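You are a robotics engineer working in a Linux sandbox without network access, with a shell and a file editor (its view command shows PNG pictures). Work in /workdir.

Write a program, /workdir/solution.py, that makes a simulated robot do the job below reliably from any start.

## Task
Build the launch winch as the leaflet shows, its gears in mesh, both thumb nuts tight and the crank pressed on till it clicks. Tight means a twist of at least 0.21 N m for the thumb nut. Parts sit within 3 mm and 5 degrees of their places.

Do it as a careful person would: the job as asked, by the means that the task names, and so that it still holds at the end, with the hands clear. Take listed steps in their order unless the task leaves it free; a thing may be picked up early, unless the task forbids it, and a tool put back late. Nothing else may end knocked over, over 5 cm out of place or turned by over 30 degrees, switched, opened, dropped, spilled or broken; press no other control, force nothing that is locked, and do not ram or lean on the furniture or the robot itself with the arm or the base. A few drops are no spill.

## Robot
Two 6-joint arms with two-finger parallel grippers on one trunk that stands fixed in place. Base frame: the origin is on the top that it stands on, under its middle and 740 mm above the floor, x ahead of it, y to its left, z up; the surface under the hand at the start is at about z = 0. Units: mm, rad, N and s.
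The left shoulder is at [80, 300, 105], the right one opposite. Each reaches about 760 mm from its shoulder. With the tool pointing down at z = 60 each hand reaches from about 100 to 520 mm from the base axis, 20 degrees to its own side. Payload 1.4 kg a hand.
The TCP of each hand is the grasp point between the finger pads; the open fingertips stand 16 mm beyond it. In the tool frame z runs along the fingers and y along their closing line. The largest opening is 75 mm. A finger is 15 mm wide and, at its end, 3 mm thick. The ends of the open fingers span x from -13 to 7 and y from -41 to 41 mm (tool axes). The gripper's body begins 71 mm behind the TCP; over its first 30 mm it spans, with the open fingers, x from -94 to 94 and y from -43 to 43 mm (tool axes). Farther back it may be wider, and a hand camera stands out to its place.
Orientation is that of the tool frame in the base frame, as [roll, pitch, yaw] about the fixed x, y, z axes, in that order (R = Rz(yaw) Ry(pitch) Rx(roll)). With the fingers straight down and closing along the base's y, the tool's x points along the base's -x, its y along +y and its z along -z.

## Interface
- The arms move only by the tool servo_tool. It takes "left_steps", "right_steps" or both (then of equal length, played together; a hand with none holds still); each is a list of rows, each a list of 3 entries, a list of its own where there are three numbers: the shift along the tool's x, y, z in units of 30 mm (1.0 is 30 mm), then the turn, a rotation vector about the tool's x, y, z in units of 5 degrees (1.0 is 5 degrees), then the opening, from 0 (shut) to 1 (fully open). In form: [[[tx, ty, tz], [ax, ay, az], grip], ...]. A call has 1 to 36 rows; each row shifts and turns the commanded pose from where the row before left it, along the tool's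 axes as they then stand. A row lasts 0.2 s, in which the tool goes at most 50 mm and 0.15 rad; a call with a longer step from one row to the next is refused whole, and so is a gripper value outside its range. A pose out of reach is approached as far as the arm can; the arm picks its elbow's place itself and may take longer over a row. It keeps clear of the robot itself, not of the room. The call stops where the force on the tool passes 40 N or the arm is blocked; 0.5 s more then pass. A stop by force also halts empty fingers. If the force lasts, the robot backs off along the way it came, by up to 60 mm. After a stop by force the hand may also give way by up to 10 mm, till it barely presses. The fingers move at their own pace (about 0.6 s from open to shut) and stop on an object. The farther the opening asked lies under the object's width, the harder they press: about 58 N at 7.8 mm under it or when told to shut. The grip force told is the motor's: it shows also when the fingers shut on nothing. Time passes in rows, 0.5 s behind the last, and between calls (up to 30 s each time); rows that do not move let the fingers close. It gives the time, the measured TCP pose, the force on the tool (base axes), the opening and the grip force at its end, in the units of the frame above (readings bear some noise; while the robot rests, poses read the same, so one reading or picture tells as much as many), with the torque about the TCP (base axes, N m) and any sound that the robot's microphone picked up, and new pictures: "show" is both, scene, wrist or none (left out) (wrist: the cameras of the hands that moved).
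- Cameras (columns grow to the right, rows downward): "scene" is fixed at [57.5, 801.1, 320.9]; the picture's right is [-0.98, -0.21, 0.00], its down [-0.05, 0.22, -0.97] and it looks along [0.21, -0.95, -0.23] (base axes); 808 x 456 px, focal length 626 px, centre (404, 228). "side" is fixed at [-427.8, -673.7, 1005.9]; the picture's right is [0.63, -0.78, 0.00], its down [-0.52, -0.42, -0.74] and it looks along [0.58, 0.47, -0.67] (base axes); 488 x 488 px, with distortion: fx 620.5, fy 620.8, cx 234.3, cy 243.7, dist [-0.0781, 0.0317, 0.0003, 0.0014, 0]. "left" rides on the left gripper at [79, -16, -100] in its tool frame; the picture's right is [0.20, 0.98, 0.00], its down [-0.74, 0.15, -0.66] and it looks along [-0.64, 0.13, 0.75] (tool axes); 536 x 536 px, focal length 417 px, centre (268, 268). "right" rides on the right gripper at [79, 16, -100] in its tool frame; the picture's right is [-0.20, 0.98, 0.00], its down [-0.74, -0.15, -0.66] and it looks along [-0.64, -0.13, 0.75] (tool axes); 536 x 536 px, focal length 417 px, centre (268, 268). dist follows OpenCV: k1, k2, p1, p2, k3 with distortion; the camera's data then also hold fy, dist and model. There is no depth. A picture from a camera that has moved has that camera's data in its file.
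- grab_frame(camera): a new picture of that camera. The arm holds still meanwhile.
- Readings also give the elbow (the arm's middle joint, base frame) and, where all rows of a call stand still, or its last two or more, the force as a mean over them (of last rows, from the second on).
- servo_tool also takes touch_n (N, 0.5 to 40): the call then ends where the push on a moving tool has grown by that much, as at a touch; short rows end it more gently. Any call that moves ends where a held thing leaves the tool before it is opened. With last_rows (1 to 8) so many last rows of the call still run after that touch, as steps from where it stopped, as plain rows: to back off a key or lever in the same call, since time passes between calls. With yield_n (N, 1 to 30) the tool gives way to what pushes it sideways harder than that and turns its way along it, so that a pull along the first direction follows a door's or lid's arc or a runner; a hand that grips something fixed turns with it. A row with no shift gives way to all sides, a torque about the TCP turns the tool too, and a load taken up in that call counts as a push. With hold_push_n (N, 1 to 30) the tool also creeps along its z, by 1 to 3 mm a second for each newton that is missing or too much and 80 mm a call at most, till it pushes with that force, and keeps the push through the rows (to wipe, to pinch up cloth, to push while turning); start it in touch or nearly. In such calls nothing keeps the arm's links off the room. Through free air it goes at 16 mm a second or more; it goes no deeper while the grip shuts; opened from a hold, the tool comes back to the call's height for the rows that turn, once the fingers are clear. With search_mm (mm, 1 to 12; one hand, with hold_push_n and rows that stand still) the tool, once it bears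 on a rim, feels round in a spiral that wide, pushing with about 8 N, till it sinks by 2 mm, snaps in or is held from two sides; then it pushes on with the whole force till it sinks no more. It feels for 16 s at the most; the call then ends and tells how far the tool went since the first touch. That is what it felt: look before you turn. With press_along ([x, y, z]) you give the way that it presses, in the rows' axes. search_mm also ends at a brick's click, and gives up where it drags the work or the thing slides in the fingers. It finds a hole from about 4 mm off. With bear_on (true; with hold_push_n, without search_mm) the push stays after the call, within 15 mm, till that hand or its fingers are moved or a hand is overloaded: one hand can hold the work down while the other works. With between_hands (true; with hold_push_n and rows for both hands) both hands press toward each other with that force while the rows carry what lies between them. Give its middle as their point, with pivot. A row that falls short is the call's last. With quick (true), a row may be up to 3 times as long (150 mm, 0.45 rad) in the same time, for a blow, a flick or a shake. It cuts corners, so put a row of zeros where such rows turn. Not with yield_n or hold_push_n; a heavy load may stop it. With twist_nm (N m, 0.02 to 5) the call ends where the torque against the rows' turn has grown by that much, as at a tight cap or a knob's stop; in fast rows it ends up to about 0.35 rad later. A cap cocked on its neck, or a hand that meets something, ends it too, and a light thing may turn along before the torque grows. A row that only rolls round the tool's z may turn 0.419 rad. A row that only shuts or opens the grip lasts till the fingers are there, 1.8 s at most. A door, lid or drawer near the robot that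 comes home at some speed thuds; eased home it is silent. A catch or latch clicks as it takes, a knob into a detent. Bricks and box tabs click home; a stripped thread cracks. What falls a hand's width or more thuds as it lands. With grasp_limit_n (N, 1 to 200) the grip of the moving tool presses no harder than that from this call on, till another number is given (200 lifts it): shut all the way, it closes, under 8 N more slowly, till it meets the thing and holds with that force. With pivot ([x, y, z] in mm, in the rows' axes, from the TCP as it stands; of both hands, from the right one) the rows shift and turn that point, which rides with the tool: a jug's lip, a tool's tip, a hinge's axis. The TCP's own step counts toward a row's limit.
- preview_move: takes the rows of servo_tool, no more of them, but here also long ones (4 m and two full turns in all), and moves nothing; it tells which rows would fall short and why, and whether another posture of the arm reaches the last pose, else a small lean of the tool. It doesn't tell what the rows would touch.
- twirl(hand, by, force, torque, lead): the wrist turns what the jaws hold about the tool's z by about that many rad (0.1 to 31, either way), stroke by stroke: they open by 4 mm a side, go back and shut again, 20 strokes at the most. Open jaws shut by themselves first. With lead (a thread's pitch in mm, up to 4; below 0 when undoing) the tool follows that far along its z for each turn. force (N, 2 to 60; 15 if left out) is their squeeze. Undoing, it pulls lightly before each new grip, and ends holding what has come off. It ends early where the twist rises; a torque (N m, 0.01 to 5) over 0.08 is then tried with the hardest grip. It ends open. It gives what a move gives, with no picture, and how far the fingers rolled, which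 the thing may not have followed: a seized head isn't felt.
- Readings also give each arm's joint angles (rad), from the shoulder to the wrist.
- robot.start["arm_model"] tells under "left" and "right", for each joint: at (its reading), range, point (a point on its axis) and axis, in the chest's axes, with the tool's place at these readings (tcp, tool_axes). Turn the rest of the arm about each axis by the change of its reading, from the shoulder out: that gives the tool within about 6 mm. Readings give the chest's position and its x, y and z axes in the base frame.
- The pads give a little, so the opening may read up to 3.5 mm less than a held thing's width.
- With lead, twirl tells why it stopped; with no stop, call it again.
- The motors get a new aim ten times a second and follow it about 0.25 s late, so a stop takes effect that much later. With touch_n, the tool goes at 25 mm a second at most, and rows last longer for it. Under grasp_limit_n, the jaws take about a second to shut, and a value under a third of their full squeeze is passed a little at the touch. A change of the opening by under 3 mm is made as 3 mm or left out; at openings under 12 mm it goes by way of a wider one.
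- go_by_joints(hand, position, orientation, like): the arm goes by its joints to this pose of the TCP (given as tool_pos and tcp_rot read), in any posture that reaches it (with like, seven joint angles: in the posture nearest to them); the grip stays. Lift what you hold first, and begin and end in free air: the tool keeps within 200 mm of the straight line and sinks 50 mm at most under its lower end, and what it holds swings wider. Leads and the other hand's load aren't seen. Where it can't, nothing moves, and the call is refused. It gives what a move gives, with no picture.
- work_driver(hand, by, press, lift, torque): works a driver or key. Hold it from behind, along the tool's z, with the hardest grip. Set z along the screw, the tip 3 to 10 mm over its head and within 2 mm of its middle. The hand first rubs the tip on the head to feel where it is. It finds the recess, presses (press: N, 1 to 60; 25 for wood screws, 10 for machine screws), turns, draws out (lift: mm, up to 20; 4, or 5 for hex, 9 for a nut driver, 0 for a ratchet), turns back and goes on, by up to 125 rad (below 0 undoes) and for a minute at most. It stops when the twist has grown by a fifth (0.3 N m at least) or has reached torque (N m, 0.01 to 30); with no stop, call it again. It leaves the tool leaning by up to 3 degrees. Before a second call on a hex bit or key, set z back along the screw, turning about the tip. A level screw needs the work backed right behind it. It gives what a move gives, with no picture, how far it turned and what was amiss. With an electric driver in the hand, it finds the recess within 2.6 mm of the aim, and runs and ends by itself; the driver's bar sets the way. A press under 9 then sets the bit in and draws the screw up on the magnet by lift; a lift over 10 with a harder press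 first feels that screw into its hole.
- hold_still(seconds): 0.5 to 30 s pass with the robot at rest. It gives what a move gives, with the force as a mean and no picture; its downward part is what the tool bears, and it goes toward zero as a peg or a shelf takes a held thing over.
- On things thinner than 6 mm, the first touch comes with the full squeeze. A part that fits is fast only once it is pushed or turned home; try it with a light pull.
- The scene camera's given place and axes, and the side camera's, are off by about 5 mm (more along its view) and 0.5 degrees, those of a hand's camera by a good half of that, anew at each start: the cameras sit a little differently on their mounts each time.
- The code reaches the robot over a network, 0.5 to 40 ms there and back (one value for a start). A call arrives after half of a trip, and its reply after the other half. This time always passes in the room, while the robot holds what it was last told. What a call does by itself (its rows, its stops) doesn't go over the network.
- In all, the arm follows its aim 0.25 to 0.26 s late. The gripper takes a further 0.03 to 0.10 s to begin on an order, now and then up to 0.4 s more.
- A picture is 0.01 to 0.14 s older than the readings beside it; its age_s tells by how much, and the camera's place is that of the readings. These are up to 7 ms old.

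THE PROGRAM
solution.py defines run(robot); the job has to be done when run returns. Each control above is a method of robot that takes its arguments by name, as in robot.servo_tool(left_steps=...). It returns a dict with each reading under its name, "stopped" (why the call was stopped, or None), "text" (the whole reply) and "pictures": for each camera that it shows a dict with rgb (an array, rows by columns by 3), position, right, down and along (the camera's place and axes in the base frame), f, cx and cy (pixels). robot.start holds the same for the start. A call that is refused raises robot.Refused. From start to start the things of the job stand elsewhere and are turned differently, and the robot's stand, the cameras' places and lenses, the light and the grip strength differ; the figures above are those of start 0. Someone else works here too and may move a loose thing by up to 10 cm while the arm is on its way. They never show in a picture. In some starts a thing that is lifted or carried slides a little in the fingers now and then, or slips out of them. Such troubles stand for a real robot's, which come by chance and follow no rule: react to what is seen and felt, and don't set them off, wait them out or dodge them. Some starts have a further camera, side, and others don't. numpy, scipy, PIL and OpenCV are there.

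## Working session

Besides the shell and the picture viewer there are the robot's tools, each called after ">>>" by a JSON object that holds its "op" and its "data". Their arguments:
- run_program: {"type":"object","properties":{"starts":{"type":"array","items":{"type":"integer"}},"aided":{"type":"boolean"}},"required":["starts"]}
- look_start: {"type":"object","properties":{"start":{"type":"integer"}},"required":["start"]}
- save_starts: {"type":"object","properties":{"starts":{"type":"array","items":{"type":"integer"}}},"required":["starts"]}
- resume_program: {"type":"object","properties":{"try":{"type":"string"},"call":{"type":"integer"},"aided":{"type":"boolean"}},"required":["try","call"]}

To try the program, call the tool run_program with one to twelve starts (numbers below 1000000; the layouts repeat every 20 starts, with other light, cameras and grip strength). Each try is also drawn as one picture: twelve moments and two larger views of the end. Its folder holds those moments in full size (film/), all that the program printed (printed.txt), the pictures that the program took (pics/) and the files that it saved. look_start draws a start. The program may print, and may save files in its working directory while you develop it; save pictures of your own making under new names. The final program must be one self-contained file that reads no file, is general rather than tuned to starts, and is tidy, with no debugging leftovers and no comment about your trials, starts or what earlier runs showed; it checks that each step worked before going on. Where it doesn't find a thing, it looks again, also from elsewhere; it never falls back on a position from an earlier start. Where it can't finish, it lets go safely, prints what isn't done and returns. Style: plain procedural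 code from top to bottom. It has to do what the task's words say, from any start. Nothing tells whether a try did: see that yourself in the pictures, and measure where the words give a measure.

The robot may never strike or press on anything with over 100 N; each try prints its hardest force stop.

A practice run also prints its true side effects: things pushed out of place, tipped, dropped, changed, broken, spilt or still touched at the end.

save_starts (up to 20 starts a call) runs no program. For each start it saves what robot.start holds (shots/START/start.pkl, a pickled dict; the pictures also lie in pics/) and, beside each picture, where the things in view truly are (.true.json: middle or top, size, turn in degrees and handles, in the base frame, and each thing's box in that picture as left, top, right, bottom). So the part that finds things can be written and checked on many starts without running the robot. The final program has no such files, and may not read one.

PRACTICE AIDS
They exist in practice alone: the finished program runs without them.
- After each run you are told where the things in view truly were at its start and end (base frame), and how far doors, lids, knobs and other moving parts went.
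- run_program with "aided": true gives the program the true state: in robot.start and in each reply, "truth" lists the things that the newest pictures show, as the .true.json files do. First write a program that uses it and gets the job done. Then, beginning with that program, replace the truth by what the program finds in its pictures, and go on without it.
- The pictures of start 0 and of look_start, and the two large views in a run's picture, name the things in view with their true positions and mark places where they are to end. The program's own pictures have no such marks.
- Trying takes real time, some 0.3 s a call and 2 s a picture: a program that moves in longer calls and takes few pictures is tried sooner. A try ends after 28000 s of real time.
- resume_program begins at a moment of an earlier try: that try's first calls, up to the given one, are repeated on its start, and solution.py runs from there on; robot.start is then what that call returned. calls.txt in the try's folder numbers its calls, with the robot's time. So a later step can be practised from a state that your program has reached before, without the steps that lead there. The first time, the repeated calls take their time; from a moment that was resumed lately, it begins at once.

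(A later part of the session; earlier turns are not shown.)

View /workdir/v/a.png

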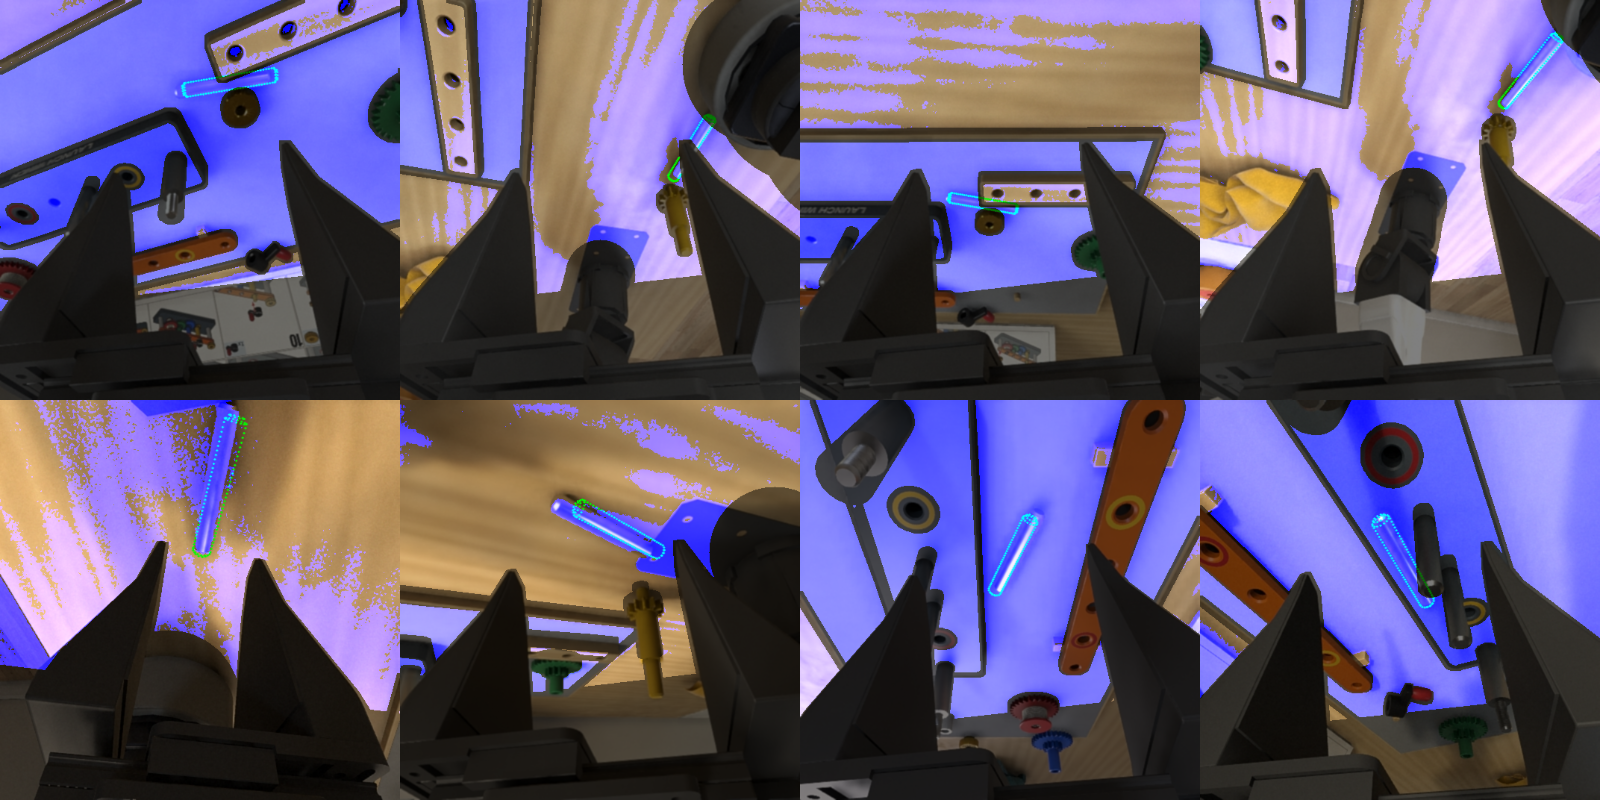

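```bash
cd /workdir; ls; wc -l src/*.py; cat build.sh; cat ed.py; cat src/a_base.py
```

```text
__pycache__
bench.py
build.sh
cal.py
cal2.py
cal3.py
cal4.py
cal5.py
cal6.py
dbg.py
dev.py
e1.py
ed.py
exp1.py
exp2.py
kin.py
mock.py
mont.py
pics
runs
shots
solution.py
src
start0
t1.py
t10.py
t11.py
t12.py
t13.py
t14.py
t15.py
t16.py
t17.py
t18.py
t19.py
t2.py
t20.py
t21.py
t22.py
t23.py
t24.py
t25.py
t26.py
t27.py
t28.py
t29.py
t3.py
t30.py
t31.py
t32.py
t33.py
t34.py
t35.py
t36.py
t37.py
t38.py
t39.py
t4.py
t40.py
t41.py
t42.py
t43.py
t5.py
t6.py
t7.py
t8.py
t9.py
tr
trace.txt
v
vw.py
x1.py
x2.py
x3.py
x4.py
x5.py
x6.py
x7.py
x8.py
   101 src/a_base.py
   171 src/b_shapes.py
   118 src/c_arm.py
   285 src/d_vision.py
   281 src/e_room.py
    50 src/f_find.py
   521 src/g_parts.py
   159 src/h_search.py
   241 src/i_plan.py
   170 src/j_hands.py
   142 src/k_fit.py
   104 src/l_fasten.py
   161 src/m_job.py
  2504 total
#!/bin/bash
# build.sh            -> final program ; build.sh x.py -> dev build
cd /workdir
python3 - "$@" <<'P'
import glob,sys
parts=[open(f).read().strip('\n') for f in sorted(glob.glob('src/[a-y]*.py'))]
if len(sys.argv)>1: parts+=[open(f).read() for f in ['dbg.py']+sys.argv[1:]]
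open('solution.py','w').write('\n\n\n'.join(parts)+'\n')
P
python3 -m py_compile solution.py && wc -l solution.py
def sub(f,a,b,n=1):
    f='/workdir/'+(f if '.' in f else [g for g in __import__('glob').glob('src/%s_*.py'%f)][0])
    s=open(f).read(); assert a in s,(f,a); open(f,'w').write(s.replace(a,b,n))
def redef(f,name,new):
    "replace a top-level function"
    import re,glob
    f='/workdir/'+(f if '.' in f else glob.glob('src/%s_*.py'%f)[0]);s=open(f).read()
    m=re.search(r'^def %s\(.*?(?=\n\n\n|\n*\Z)'%name,s,re.S|re.M);assert m,(f,name)
    s=s[:m.start()]+new.strip('\n')+s[m.end():] if new else s[:m.start()]+s[m.end():].lstrip('\n')
    open(f,'w').write(s.rstrip('\n')+'\n')
"""Builds the launch winch with two soft arms, guided by the hand cameras.

The arms' readings are some degrees off, so every picture of the board also
corrects a model of the arm. Parts are found by colour and outline, measured
again in the fingers, and fitted with a light push. Units: mm, rad, N.
"""
from functools import cache
from types import SimpleNamespace

import cv2
import numpy as np
from scipy.spatial import ConvexHull
from scipy.spatial.transform import Rotation

HANDS = ('right', 'left')
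SIDE = {'right': -1.0, 'left': 1.0}
X, Y, Z = np.eye(3)
DOWN = np.diag([-1.0, 1.0, -1.0, 1.0])
DEG = np.pi / 180

world = SimpleNamespace()


class Trouble(Exception):
    """A step did not work."""


# ---------------------------------------------------------------- poses

def pose(position=(0, 0, 0), turn=(0, 0, 0)):
    """A 4 x 4 pose from a position and a rotation vector."""
    T = np.eye(4)
    T[:3, :3] = cv2.Rodrigues(np.array(turn, float))[0]
    T[:3, 3] = position
    return T


def spin(axis, angle):
    return pose(turn=np.asarray(axis) * angle)


def inverse(T):
    return np.linalg.inv(T)


def carry(T, points):
    return np.asarray(points, float) @ T[:3, :3].T + T[:3, 3]


def turn_of(T):
    return Rotation.from_matrix(T[:3, :3]).as_rotvec()


def offset(A, B):
    """The shift and turn that lead from pose A to pose B, in A's axes."""
    D = inverse(A) @ B
    return np.r_[D[:3, 3], turn_of(D)]


def nudged(T, step):
    return T @ pose(step[:3], step[3:])


def shifted(T, shift):
    return pose(shift) @ T


def turned_about(T, point, turn):
    return pose(point, turn) @ pose(-np.asarray(point)) @ T


def between(A, B, share):
    return nudged(A, offset(A, B) * share)


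def unit(v):
    return v / (np.linalg.norm(v, axis=-1, keepdims=True) + 1e-12)


def angle_between(a, b):
    return np.arccos(np.clip(unit(a) @ unit(b), -1, 1))


def aligned(T, axis):
    """T turned about its origin, the shortest way, till its z is that axis."""
    return turned_about(T, T[:3, 3], unit(np.cross(T[:3, 2], axis)) * angle_between(T[:3, 2], axis))


def wrapped(angle, period=2 * np.pi):
    return (angle + period / 2) % period - period / 2


def heading(v):
    return np.arctan2(v[1], v[0])


def tool_turn(yaw, lean):
    """Fingers down, the camera looking toward yaw, the tips leaning ahead."""
    return spin(Z, yaw) @ spin(Y, -lean) @ DOWN
```

```bash
cd /workdir; cat src/e_room.py
```

```text
# ---------------------------------------------------------------- room to move

FULL_OPENING = 75.0
JOINT_MARGIN = 0.05
SLIDE = 12.0
TIGHTEST = -14.0


def carry_all(poses, points):
    return points @ np.swapaxes(poses[:, :3, :3], 1, 2) + poses[:, None, :3, 3]


def hand_balls(arm, opening):
    """Balls that cover the hand: their centres in tool axes, and their radii."""
    balls = []
    for z in (15, 11, 6, 0, -7, -15, -24, -34, -45, -56, -66):
        far = np.interp(z, (-66, -37.5, 1.1, 15), (-78, -52.6, -17.6, -5))
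        faces = np.interp(z, (-66, 1.1), (3.5, 0)), np.interp(z, (-66, -48, -12, 15), (26, 22.3, 7.5, 2.8))
        balls += [(x, side * (opening / 2 + y), z, max(-z / 30, 0))
                  for x in np.linspace(far, 6.4, 3 + (15 - z) // 11) for y in faces for side in (1, -1)]
    balls += [(x, y, -78, 14) for x in np.linspace(-84, 5, 8) for y in np.linspace(-36, 36, 6)]
    balls += [(-44, 0, z, 44) for z in (-125, -165, -205)]
    eye = arm.mount[:3, 3]
    balls += [(*point, 14) for point in np.linspace((0, 0, -140), eye - 30 * arm.mount[:3, 2], 5)]
    balls += [(*(eye - back * arm.mount[:3, 2]), 24) for back in (5, 22)]
    return np.array(balls)


@cache
def skin(kind):
    """Points all over a part, in its own axes."""
    return np.vstack([at_height(rim_samples(p)[0][::3], height) for p in solids(kind)
                      for height in np.linspace(p.low, p.high, 2 + int((p.high - p.low) / 12))])


def ground_at(points):
    """The height of the board or the table under these points."""
    if not world.board_found:
        return np.zeros(np.shape(points)[:-1])
    local = carry(inverse(board_pose()), points)
    return (np.abs(local[..., :2] - BOARD_MIDDLE) < BOARD_HALF).all(-1) * BOARD_TOP + board_pose()[2, 3]


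def room_from(things, tools, balls):
    """For each tool pose, how near the balls come to these things."""
    points = carry_all(tools, balls[:, :3])
    room = np.full(points.shape[:2], 30.0)
    for kind, T in things:
        near = np.linalg.norm(points - T[:3, 3], axis=2) - balls[:, 3] < (330 if kind == 'frame' else 150)
        near &= points[..., 2] - balls[:, 3] < 150
        room[near] = np.minimum(room[near], distance_to(kind, T, points[near]) - (near * balls[:, 3])[near])
    return room.min(1)


def room_over_ground(tools, balls):
    points = carry_all(tools, balls[:, :3])
    return (points[..., 2] - balls[:, 3] - ground_at(points)).min(1)


def room_in_bounds(tools, balls):
    """How far the balls keep from the leaflet behind the board and from what lies beyond its ends."""
    points, radii = carry_all(tools, balls[:, :3]), balls[:, 3]
    if not world.board_found:
        return np.minimum(points[..., 2] - 105, world.farthest + 0.5 * points[..., 2] - points[..., 0]).min(1)
    x, y, z = np.moveaxis(carry(inverse(board_pose()), points), -1, 0)
    leaflet = np.max([(198 + 0.6 * z - x) / 1.17, np.abs(y) - 240, z - 285], axis=0)
    cloths = np.maximum(np.minimum(y + 420, 430 - y), z - np.where(y < 0, 105, 65))
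    return (np.minimum(leaflet, cloths) - radii).min(1)


def distance_to_link(points, start, end):
    along, points = (end - start)[..., None, :], points - start[..., None, :]
    share = np.clip((points * along).sum(-1) / (along ** 2).sum(-1), 0, 1)
    return np.linalg.norm(points - share[..., None] * along, axis=-1)


def guard_balls(arm, opening):
    """Balls round the hand, in tool axes, which the robot keeps off its own body."""
    finger, camera = opening / 2 - 6.5, arm.mount[:3, 3] - 12 * arm.mount[:3, 2]
    pairs = ((0, finger, 5, 22), (-30, finger, -45, 45), (-70, 25, -85, 52))
    return np.array([*[(x, side * y, z, radius) for side in (1, -1) for x, y, z, radius in pairs],
                     (-10, 15 * np.sign(camera[1]), -85, 55), *[(-44, 0, z, 44) for z in (-125, -165, -205)], (*camera, 23)])


def room_from_robot(arm, joints, opening):
    """About how far the arm is from where the robot stops it to keep clear of itself, and its wrist from the table."""
    (tools, links, _), balls = chain(arm, joints), guard_balls(arm, opening)
    hand = carry_all(tools, balls[:, :3])
    forearm = np.swapaxes(np.linspace(links[:, 2], links[:, 3], 5)[1:], 0, 1)
    whole, radii = np.concatenate([hand, forearm, links[:, 4:5]], 1), np.r_[balls[:, 3], 53, 53, 53, 63, 63]
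    foot, other_foot = arm.points[0] * [1, 1, 0], arm.points[0] * [1, -1, 0]
    room = [distance_to_link(hand, *link) - balls[:, 3] - radius for *link, radius in
            ((links[:, 1], links[:, 2], 40), (foot, foot + 39 * Z, 79), (other_foot, other_foot + 39 * Z, 79))]
    room += [distance_to_link(whole, *link) - radii - radius for *link, radius in
             ((0 * Z, 65 * Z, 35), (0 * Z, 450 * Z - 135 * X, 29), (other_foot + 100 * Z, other_foot + 370 * Z, 40))]
    return np.hstack(room + [2 * (links[:, 3:5, 2] - 96)]).min(1)


def obstacles(but=None):
    things = [('frame', board_pose())] if world.board_found else []
    return things + [(part.kind, part.pose) for part in world.parts if part is not but]


def free_room(arm, joints, opening=FULL_OPENING):
    """For each of these joint readings, how near the hand and its load come to anything."""
    tools, balls = true_tool(arm, joints), moving_balls(arm, opening)
    guarded = np.interp(room_from_robot(arm, joints, opening), (-100, TIGHTEST, 10, 100), (-40, 3, 12, 100))
    return np.min([room_from(obstacles(), tools, balls), room_over_ground(tools, balls),
                   room_in_bounds(tools, balls) + 10, guarded], axis=0)


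def opening_of(arm):
    return world.reply[arm.hand + '_grip_width']


def moving_balls(arm, opening):
    """Balls that cover the hand and its load, also were that to slide down somewhat."""
    balls = hand_balls(arm, opening)
    if not arm.held:
        return balls
    slid = shifted(arm.held.pose, -SLIDE * tool_now(arm)[2, :3])
    load = np.vstack([carry(T, skin(arm.held.kind)) for T in (slid, arm.held.pose)])
    return np.vstack([np.c_[load, np.zeros(len(load))], balls])


def raised(arm, joints, level, radius):
    """The joint readings for the same pose at least this high and this far from the arm's foot, leaning if need be."""
    T = true_tool(arm, joints)
    out = (T[:3, 3] - arm.points[0]) * [1, 1, 0]
    T = shifted(T, max(level - T[2, 3], 0) * Z + max(radius - np.linalg.norm(out), 0) * unit(out))
    options = readings_for(arm, np.array([turned_about(T, T[:3, 3], np.cross(unit(out), Z) * lean * DEG)
                                          for lean in (0, 4, 8, 14, -8, 20, -16, 28, 36, -28)]))
    fitting = options[leeway(arm, options) > JOINT_MARGIN / 2]
    return fitting[0] if len(fitting) else joints


def fine_path(corners, step):
    legs = [np.linspace(a, b, 2 + int(np.abs(b - a).max() / step))[1:] for a, b in zip(corners, corners[1:])]
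    return np.vstack([corners[0], *legs])


def route(arm, goal):
    """Joint readings to pass on the way to the goal: the lowest way that is free."""
    start, best = joints_now(arm), None
    opening = opening_of(arm) if arm.held else max(opening_of(arm), arm.grip * FULL_OPENING)
    for level, radius in [(0, 0), (70, 0), (100, 0), (130, 0), (160, 0), (160, 240), (195, 260), (230, 300)]:
        corners = [start, raised(arm, start, level, 0), raised(arm, start, level, radius),
                   raised(arm, goal, level, radius), raised(arm, goal, level, 0), goal]
        path = fine_path(corners, 0.03)
        room = free_room(arm, path, opening)
        gone, left = (25 * np.abs(path - end).max(1) for end in (start, goal))
        spare = (room - np.minimum(np.minimum(room[0] + gone, room[-1] + left) - 1.5, 12)).min()
        if room.min() > min(room[0] - 1.5, room[-1] - 1.5, 3) and (best is None or spare > best[0]):
            best = spare, corners
        if spare >= 0:
            break
    if best is None:
        raise Trouble('there is no free way')
    return best[1]


# ---------------------------------------------------------------- moving

def row(arm, step=np.zeros(6)):
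    return [[float(v) for v in step[:3] / 30], [float(v) for v in step[3:] / (5 * DEG)], float(arm.grip)]


def send(arm, rows, **options):
    """Plays rows; gives the reason if they were stopped."""
    for first in range(0, len(rows), 36):
        world.reply = world.robot.servo_tool(**{arm.hand + '_steps': rows[first:first + 36]}, show='none', **options)
        world.sounds += world.reply.get('heard') or ''
        if world.reply['stopped']:
            return world.reply['stopped']
    return None


def rows_along(arm, poses, pace):
    """Rows that follow these poses, by about pace mm each, starting and ending gently."""
    steps = np.array([offset(a, b) for a, b in zip(poses, poses[1:])])
    effort = np.max([np.linalg.norm(steps[:, :3], axis=1) / pace, np.linalg.norm(steps[:, 3:], axis=1) / 0.13], axis=0)
    marks = np.r_[0, np.cumsum(effort + 1e-9)]
    shares = np.r_[0.5, np.ones(int(marks[-1])), 0.5] if marks[-1] > 0.5 else np.ones(1)
    rows, at = [], poses[0]
    for mark in np.cumsum(shares) / shares.sum() * marks[-1]:
        i = min(np.searchsorted(marks, mark) - 1, len(steps) - 1)
        then = nudged(poses[i], steps[i] * (mark - marks[i]) / (marks[i + 1] - marks[i]))
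        rows.append(row(arm, offset(at, then)))
        at = then
    return rows


def rows_to(arm, tools, pace):
    """Rows that take the tool in straight lines through these true poses."""
    joints = readings_for(arm, inverse(arm.slip) @ np.array(tools))
    if leeway(arm, joints).min() < -0.01:
        raise Trouble('the place is out of reach')
    return rows_along(arm, [read_tool(arm.hand), *chain(arm, joints)[0]], pace)


def miss(arm, tool):
    """How far the tool is from a pose, in mm; a degree counts as 2 mm."""
    gap = offset(tool_now(arm), tool)
    return max(np.linalg.norm(gap[:3]), 2 * np.linalg.norm(gap[3:]) / DEG)


def glide(arm, tool, pace=12.0):
    """A short straight move."""
    stopped = send(arm, rows_to(arm, [tool], pace) + [row(arm)])
    if stopped:
        raise Trouble('the arm was stopped: ' + stopped)


def feel(arm, tool, pace, push):
    """A slow straight move that ends where it meets this much push; tells whether it did."""
    stopped = send(arm, rows_to(arm, [tool], pace) + [row(arm)], touch_n=push)
    if arm.held and not holding(arm):
        raise Trouble(f'the {arm.held.kind} has left the fingers')
    return bool(stopped)


def rise(arm, by, pace=12.0):
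    glide(arm, shifted(tool_now(arm), by * Z), pace)


def holding(arm):
    """Whether the fingers are still as far apart as the part is wide."""
    return -4.5 < opening_of(arm) - arm.held.hold.width < 2.5


def setback(arm, tools):
    """For each tool pose, a cost for being like one at which this arm has failed."""
    costs = np.zeros(len(tools))
    for failed in arm.failures:
        alike = (tools[:, :3, :3] * failed[:3, :3]).sum((1, 2)) > 1 + 2 * np.cos(25 * DEG)
        costs += 2.0 * (alike & (np.linalg.norm(tools[:, :3, 3] - failed[:3, 3], axis=1) < 50))
    return costs


def travel(arm, tool):
    """Takes the hand to a true pose by a free way, after the other arm has made room."""
    for other in world.arms.values():
        if other is not arm:
            park(other)
    world.aim = arm, tool
    follow(arm, tool)


def follow(arm, tool):
    goal = readings_for(arm, tool)[0]
    if leeway(arm, goal) < 0:
        raise Trouble('the place is out of reach')
    arm.parked, arm.slip = False, np.eye(4)
    for _ in range(2):
        poses = chain(arm, fine_path(route(arm, goal), 0.05))[0]
        stopped = send(arm, rows_along(arm, poses, 28.0 if arm.held else 42.0) + [row(arm)])
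        if stopped:
            raise Trouble('the arm was stopped: ' + stopped)
        if miss(arm, tool) < 15:
            return
    raise Trouble('the arm fell short')


def park(arm):
    """Takes an arm to its own side, out of the other's way."""
    if not arm.parked:
        swing = SIDE[arm.hand] * 50 * DEG
        spot = arm.points[0] * [1, 1, 0] + (250 * np.cos(swing), 250 * np.sin(swing), 185)
        follow(arm, pose(spot) @ tool_turn(swing, 12 * DEG))
        arm.parked = True


def set_opening(arm, opening):
    arm.grip = float(np.clip(opening / FULL_OPENING, 0, 1))
    send(arm, [row(arm)] * 2)
    return opening_of(arm)


def photograph(arm):
    world.reply = world.robot.servo_tool(**{arm.hand + '_steps': [row(arm)]}, show='wrist')
    return make_view(arm, world.reply['pictures'][arm.hand])
```

```bash
cd /workdir; cat src/h_search.py src/m_job.py
```

```text
# ---------------------------------------------------------------- looking about

# How far the tool leans, how high over a point it is and how far short of it, for a close look.
CLOSE_LOOKS = ((4, 60, 25), (4, 90, 45), (20, 70, 30), (32, 80, 40), (-10, 90, 50), (10, 130, 80), (25, 130, 100))


def outlooks(arm):
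    """High poses from which the hand's camera overlooks the table."""
    tools = []
    for swing in SIDE[arm.hand] * np.arange(-100, 41, 20) * DEG:
        for radius, height, lean in ((230, 180, 0), (260, 210, 15), (330, 145, 0), (370, 175, 15), (450, 140, 20)):
            spot = arm.points[0] * [1, 1, 0] + (radius * np.cos(swing), radius * np.sin(swing), height)
            tools += [pose(spot) @ tool_turn(swing, lean * DEG) @ spin(Z, roll * DEG) for roll in (-105, -70, -35, 0, 35, 70, 105)]
    tools = np.array(tools)
    joints = readings_for(arm, tools)
    fitting = leeway(arm, joints) > JOINT_MARGIN
    return tools[fitting][free_room(arm, joints[fitting]) > 25]


def spots_in_sight(view, camera, spots):
    """Which of these spots the camera shows near enough, with room round them: a frame's, till that is found."""
    away, span = spots - camera[:3, 3], 18 if world.board_found else 85
    seen = (np.linalg.norm(away, axis=1) < 400) & (unit(away)[:, 2] < -0.45) & (away @ camera[:3, 2] > 50)
    for shift in ((18, span, 0), (18, -span, 0), (-18, span, 0), (-18, -span, 0), (0, 0, 40)):
        seen &= in_sight(view, project(view, camera, spots + shift))
    return seen


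def best_outlook(spots, weights, arms):
    """The arm and the pose that show most of the weighted spots, for little travel."""
    options = []
    for arm in arms:
        now = tool_now(arm)
        for tool in outlooks(arm):
            camera = tool @ camera_mount(arm)
            nearness = 1.4 - np.linalg.norm(spots - camera[:3, 3], axis=1) / 500
            shown = (weights * nearness)[spots_in_sight(arm.lens, camera, spots)].sum()
            way = np.linalg.norm(tool[:3, 3] - now[:3, 3]) + 150 * np.linalg.norm(offset(now, tool)[3:]) + 300 * arm.parked
            options.append((shown / (1 + way / 1500 + setback(arm, tool[None])[0]) * world.chance.uniform(0.85, 1), arm, tool))
    return max(options, key=lambda option: option[0])[1:]


def look_over(spots, weights, arms=None):
    """Takes the picture that shows most of the weighted spots, and lowers the weights of those it shows."""
    arm, tool = best_outlook(spots, weights, arms or world.arms.values())
    weights[spots_in_sight(arm.lens, tool @ camera_mount(arm), spots)] *= 0.08
    arm.grip = 1.0
    travel(arm, tool)
    return look(arm)


def table_spots():
    """Spots on the table where a part may lie."""
    spots = at_height(grid(700, 20), 10)
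    spots = spots[(spots[:, 0] > -30) & (spots[:, 0] < 560)]
    if world.board_found:
        spots = spots[room_in_bounds(np.array([pose(spot) for spot in spots]), np.zeros((1, 4))) > -10]
    return spots


def frame_hint(picture):
    """Roughly where the frame stands, going by the orange bridge beside it in the fixed camera's picture."""
    view = SimpleNamespace(focal=picture['f'], centre=np.array([picture['cx'], picture['cy']]))
    spots = np.dstack([*np.meshgrid(np.arange(200, 480, 4), np.arange(-500, 500, 4)), np.full((250, 70), 25)])
    pixels = project(view, axes_pose([picture['right'], picture['down'], picture['along']], picture['position']), spots)
    red, green, blue = np.moveaxis(np.log(sample(np.float32(picture['rgb']), pixels) + 8), 2, 0)
    orange = (red - green > 0.55) & (green - blue > 0.5) & (np.abs(pixels - view.centre) < view.centre).all(-1)
    bar = cv2.GaussianBlur(np.float32(orange), (0, 0), sigmaX=3, sigmaY=22, borderType=cv2.BORDER_CONSTANT)
    return spots.reshape(-1, 3)[bar.argmax()] - BRIDGE_REST


def get_bearings():
    """Finds the board, and lets each camera see the frame well so that its arm's model is corrected."""
    spots = table_spots()
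    weights = np.exp(-((spots[:, 0] - 280) / 130) ** 2 - (spots[:, 1] / 400) ** 2)
    weights += 30 * np.exp(-(np.linalg.norm(spots - frame_hint(world.robot.start['pictures']['scene']), axis=1) / 40) ** 2)
    for _ in range(24):
        if not world.board_found:
            look_over(spots, weights)
    if not world.board_found:
        raise Trouble('the frame is not to be found')
    if not loose_parts('bridge'):
        world.parts.append(new_part('bridge', board_pose() @ pose(BRIDGE_REST)))
    for arm in sorted(world.arms.values(), key=lambda arm: arm.parked):
        marks = [(0, y, PLATE_TOP) for y in (*HOLES, *HOLES[::3], *POSTS)]
        weights, good = np.ones(len(marks)), 0
        for _ in range(6):
            if good < 2:
                good += look_over(carry(board_pose(), marks), weights, [arm]).registered
                weights += 0.1 * world.chance.random(len(marks))


def likely_spots():
    """The spots on the table, weighted by how near to the board they are."""
    spots = table_spots()
    margin = np.abs(carry(inverse(board_pose()), spots)[:, :2] - BOARD_MIDDLE) - BOARD_HALF
    return spots, np.exp(-(np.maximum(margin.max(1), 0) / 90) ** 2)


def survey():
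    """Looks the board and its surroundings over, so that all that stands there is known."""
    spots, weights = likely_spots()
    for _ in range(10):
        if weights.mean() > 0.09:
            look_over(spots, weights)


def look_closely(point):
    """Takes a picture of a point from near by."""
    options = []
    for arm in world.arms.values():
        tools = np.array([pose(point + up * Z) @ tool_turn(yaw, lean * DEG) @ pose(aside * X) for yaw in ANY_WAY
                          for lean, up, aside in CLOSE_LOOKS])
        joints = readings_for(arm, tools)
        fitting = leeway(arm, joints) > JOINT_MARGIN
        for tool, room in zip(tools[fitting], free_room(arm, joints[fitting]) if fitting.any() else ()):
            eye = (tool @ camera_mount(arm))[:3, 3]
            hidden = any(hidden_by(kind, T, eye, point[None], 3.0)[0] for kind, T in obstacles() if np.linalg.norm(T[:3, 3] - point) > 30)
            if room > 18:
                cost = np.linalg.norm(eye - point) / 100 + hidden + 0.3 * arm.parked + setback(arm, tool[None])[0] + world.chance.uniform(0, 0.5)
                options.append((cost + 0.2 * np.linalg.norm(offset(tool_now(arm), tool)[3:]), arm, tool))
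    if not options:
        raise Trouble('the place is out of reach')
    _, arm, tool = min(options, key=lambda option: option[0])
    arm.grip = 1.0
    travel(arm, tool)
    return look(arm)


def inspect(part):
    """Looks closely at a part that was seen from afar, and forgets it if it isn't there."""
    if look_closely(place_of(part)).number != part.view:
        forget(part)
    part.distance = min(part.distance, NEAR)


def locate(kind, toward):
    """A loose part of this kind, the nearer to this point the better; looks about for one if none is known."""
    spots, weights = likely_spots()
    if world.missed is not None:
        weights += 12 * np.exp(-(np.linalg.norm((spots - world.missed)[:, :2], axis=1) / 90) ** 2)
    if kind == 'axle' and kind not in world.astray:
        weights += 8 * (np.linalg.norm(spots - carry(board_pose(), (*RACK[1], 0)), axis=1) < 60)
    for looks in range(30):
        strayed = kind == 'axle' and kind in world.astray and sum(part.kind == kind for part in world.parts) < 3
        if loose_parts(kind) and not (strayed and looks < 5):
            return max(loose_parts(kind), key=lambda part: part.merit - part.distance / 1500
                       - np.linalg.norm(place_of(part) - toward) / 1000)
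        twins = [part for part in world.parts if not part.fixed and part.distance > NEAR and 'spacer' in part.kind]
        if twins and 'spacer' in kind:
            inspect(twins[0])
            continue
        if looks > 2:
            world.astray.add(kind)
        weights += 0.02 * weights.max() * (looks % 10 == 9)
        puzzles = [spot for kinds, spot in look_over(spots, weights).puzzles if kind in kinds]
        if puzzles and kind in world.astray and not loose_parts(kind):
            look_closely(world.chance.choice(puzzles))
    raise Trouble(f'no {kind} is to be found')
# ---------------------------------------------------------------- the job

SHAFT_FOOT = PLATE_TOP - HOLE_DEPTH
AXLE_TOP, PINION_TOP, BRIDGE_TOP = SHAFT_FOOT + 70, SHAFT_FOOT + 84, POST_TOP + 8
ATTEMPTS = 12


def make_step(kind, y, seat, mouth, driver=None):
    """A part, its place along the frame, and its foot's height where it comes to rest and where it engages."""
    return SimpleNamespace(kind=kind, y=y, seat=seat, mouth=mouth, driver=driver)


STEPS = [*[make_step('axle', y, SHAFT_FOOT, PLATE_TOP) for y in HOLES[1:]],
         make_step('pinion', HOLES[0], SHAFT_FOOT, PLATE_TOP),
         make_step('short spacer', HOLES[2], PLATE_TOP, AXLE_TOP),
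         make_step('tall spacer', HOLES[3], PLATE_TOP, AXLE_TOP),
         make_step('blue gear', HOLES[1], PLATE_TOP, AXLE_TOP, driver='pinion'),
         make_step('green gear', HOLES[2], PLATE_TOP + 9, AXLE_TOP, driver='blue gear'),
         make_step('drum', HOLES[3], PLATE_TOP + 18, AXLE_TOP, driver='green gear'),
         make_step('bridge', 0, POST_TOP, PINION_TOP),
         *[make_step('nut', y, BRIDGE_TOP + THREAD, STUD_TOP) for y in POSTS],
         make_step('crank', HOLES[0], BRIDGE_TOP + 2.4 + SNAP, PINION_TOP)]
FASTEN = {'nut': screw_down, 'crank': press_home}


def goal_of(step):
    """A step's goal; a gear is to come with its gaps facing its driver's teeth."""
    seat, entry = board_pose() @ pose((0, step.y, step.seat)), step.mouth - step.seat
    if step.driver:
        driver = next(part for part in world.parts if part.fixed and part.kind == step.driver)
        phase = wrapped(heading((inverse(board_pose()) @ driver.pose)[:3, 0]) + FIRST_TOOTH[12] + np.pi / 2, 2 * np.pi / 12)
        return make_goal(seat @ spin(Z, np.pi / 2 - phase * 12 / 28 - FIRST_TOOTH[28] - np.pi / 28), entry, period=2 * np.pi / 28)
    return make_goal(seat, entry, (0,), 2 * np.pi) if step.kind == 'bridge' else make_goal(seat, entry)


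def fetch(kind, goal):
    """Takes a part of this kind so that it can go to its goal, by way of a free spot if that is better. Gives the arm."""
    for relays in range(6):
        part = locate(kind, goal_pose(goal)[:3, 3])
        plan = plan_carry(part, goal)
        if not plan or plan.cost > UNCLEAR and relays < 4:
            if part.distance > NEAR:
                inspect(part)
                continue
            plan = cheapest((plan, best_relay(part, goal)))
        if not plan:
            raise Trouble(f'the {kind} cannot be taken as it lies')
        pick_up(part, plan)
        if plan.goal is goal:
            return plan.arm
        put_down(plan.arm, plan.goal)
    raise Trouble(f'the {kind} cannot be brought within reach')


def confirm(part, view=None):
    """Makes sure that a fitted part is in its place, by this picture or by some closer ones."""
    if not (view and check_place(view, part)) and not any(check_place(look_closely(place_of(part)), part) for _ in range(3)):
        forget(part)
        gone_astray(part.kind, place_of(part))
        raise Trouble(f'the {part.kind} has not stayed in its place')


def set_in(step):
    """Fetches a step's part, fits it, and sees that it stays there."""
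    goal = goal_of(step)
    arm = fetch(step.kind, goal)
    bring(arm, goal)
    engage(arm, goal)
    slide_home(arm, goal)
    part = let_go(arm, 24 + goal.entry / 4)
    part.pose = aligned(part.pose, Z)
    part.pose[:3, 3] = carry(board_pose(), (0, step.y, step.seat))
    part.fixed, part.step = True, step
    if step.kind != 'axle' or sum(axle.kind == 'axle' and (axle.fixed or in_rack(axle)) for axle in world.parts) > 2:
        world.astray.discard(step.kind)
    confirm(part, look(arm, about=False))
    return part


def do_step(step):
    """Does what is left of one step of the leaflet."""
    part = next((part for part in world.parts if part.step is step), None)
    if part:
        confirm(part)
    else:
        part = set_in(step)
    if step.kind in FASTEN:
        FASTEN[step.kind](part)


def persist(action, *arguments):
    """Does something, trying again after a mishap."""
    for attempt in range(ATTEMPTS):
        try:
            if attempt:
                recover()
            return action(*arguments)
        except (Trouble, world.robot.Refused, ValueError, cv2.error) as trouble:
            print(f'Trying again: {trouble}.')
            if world.aim:
                world.aim[0].failures.append(world.aim[1])
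            world.aim = None
    raise Trouble('there were too many mishaps')


def recover():
    """After a mishap: notes a part that was lost, lifts the hands clear and sets down what they still hold."""
    allow_for_shift()
    for arm in world.arms.values():
        if arm.held and not holding(arm):
            gone_astray(arm.held.kind, held_pose(arm)[:3, 3])
            arm.held = None
        if not arm.held and world.reply[arm.hand + '_grasp_force'] > 5:
            set_opening(arm, opening_of(arm) + GAP)
        lowest = carry(tool_now(arm), moving_balls(arm, opening_of(arm))[:, :3])[:, 2].min()
        if not arm.parked and lowest < PINION_TOP + 10:
            lift_out(arm, PINION_TOP + 10 - lowest)
        if arm.held:
            set_aside(arm)


def begin(robot):
    """Sets up what is known of the arms and their cameras."""
    start = robot.start
    world.robot, world.reply, world.parts, world.pictures, world.sounds = robot, start, [], 0, ''
    world.board_found, world.astray, world.missed, world.aim = False, set(), None, None
    world.chance = np.random.default_rng(0)
    world.state = np.zeros(2 * ARM_STATES + 4)
    world.doubt = np.diag(np.r_[ARM_DOUBT, ARM_DOUBT, BOARD_DOUBT] ** 2)
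    world.arms = {hand: make_arm(start, hand) for hand in HANDS}
    world.farthest = max(read_tool(hand)[0, 3] for hand in HANDS) + 40
    for arm in world.arms.values():
        view = make_view(arm, start['pictures'][arm.hand])
        calibrate_mount(arm, [view])
        place_view(view)
        arm.lens = SimpleNamespace(size=view.size, focal=view.focal, centre=view.centre, mask=view.mask)


def clear_away():
    for arm in world.arms.values():
        park(arm)


def run(robot):
    begin(robot)
    undone = list(STEPS)
    try:
        persist(get_bearings)
        persist(survey)
        while undone:
            persist(do_step, undone[0])
            undone.pop(0)
        print('The winch is built.')
    except Trouble as trouble:
        print(f'Giving up, as {trouble}. Not done: ' + ', '.join(step.kind for step in undone))
    try:
        if undone:
            persist(recover)
        persist(clear_away)
    except Trouble:
        print('The hands could not be taken clear.')
```

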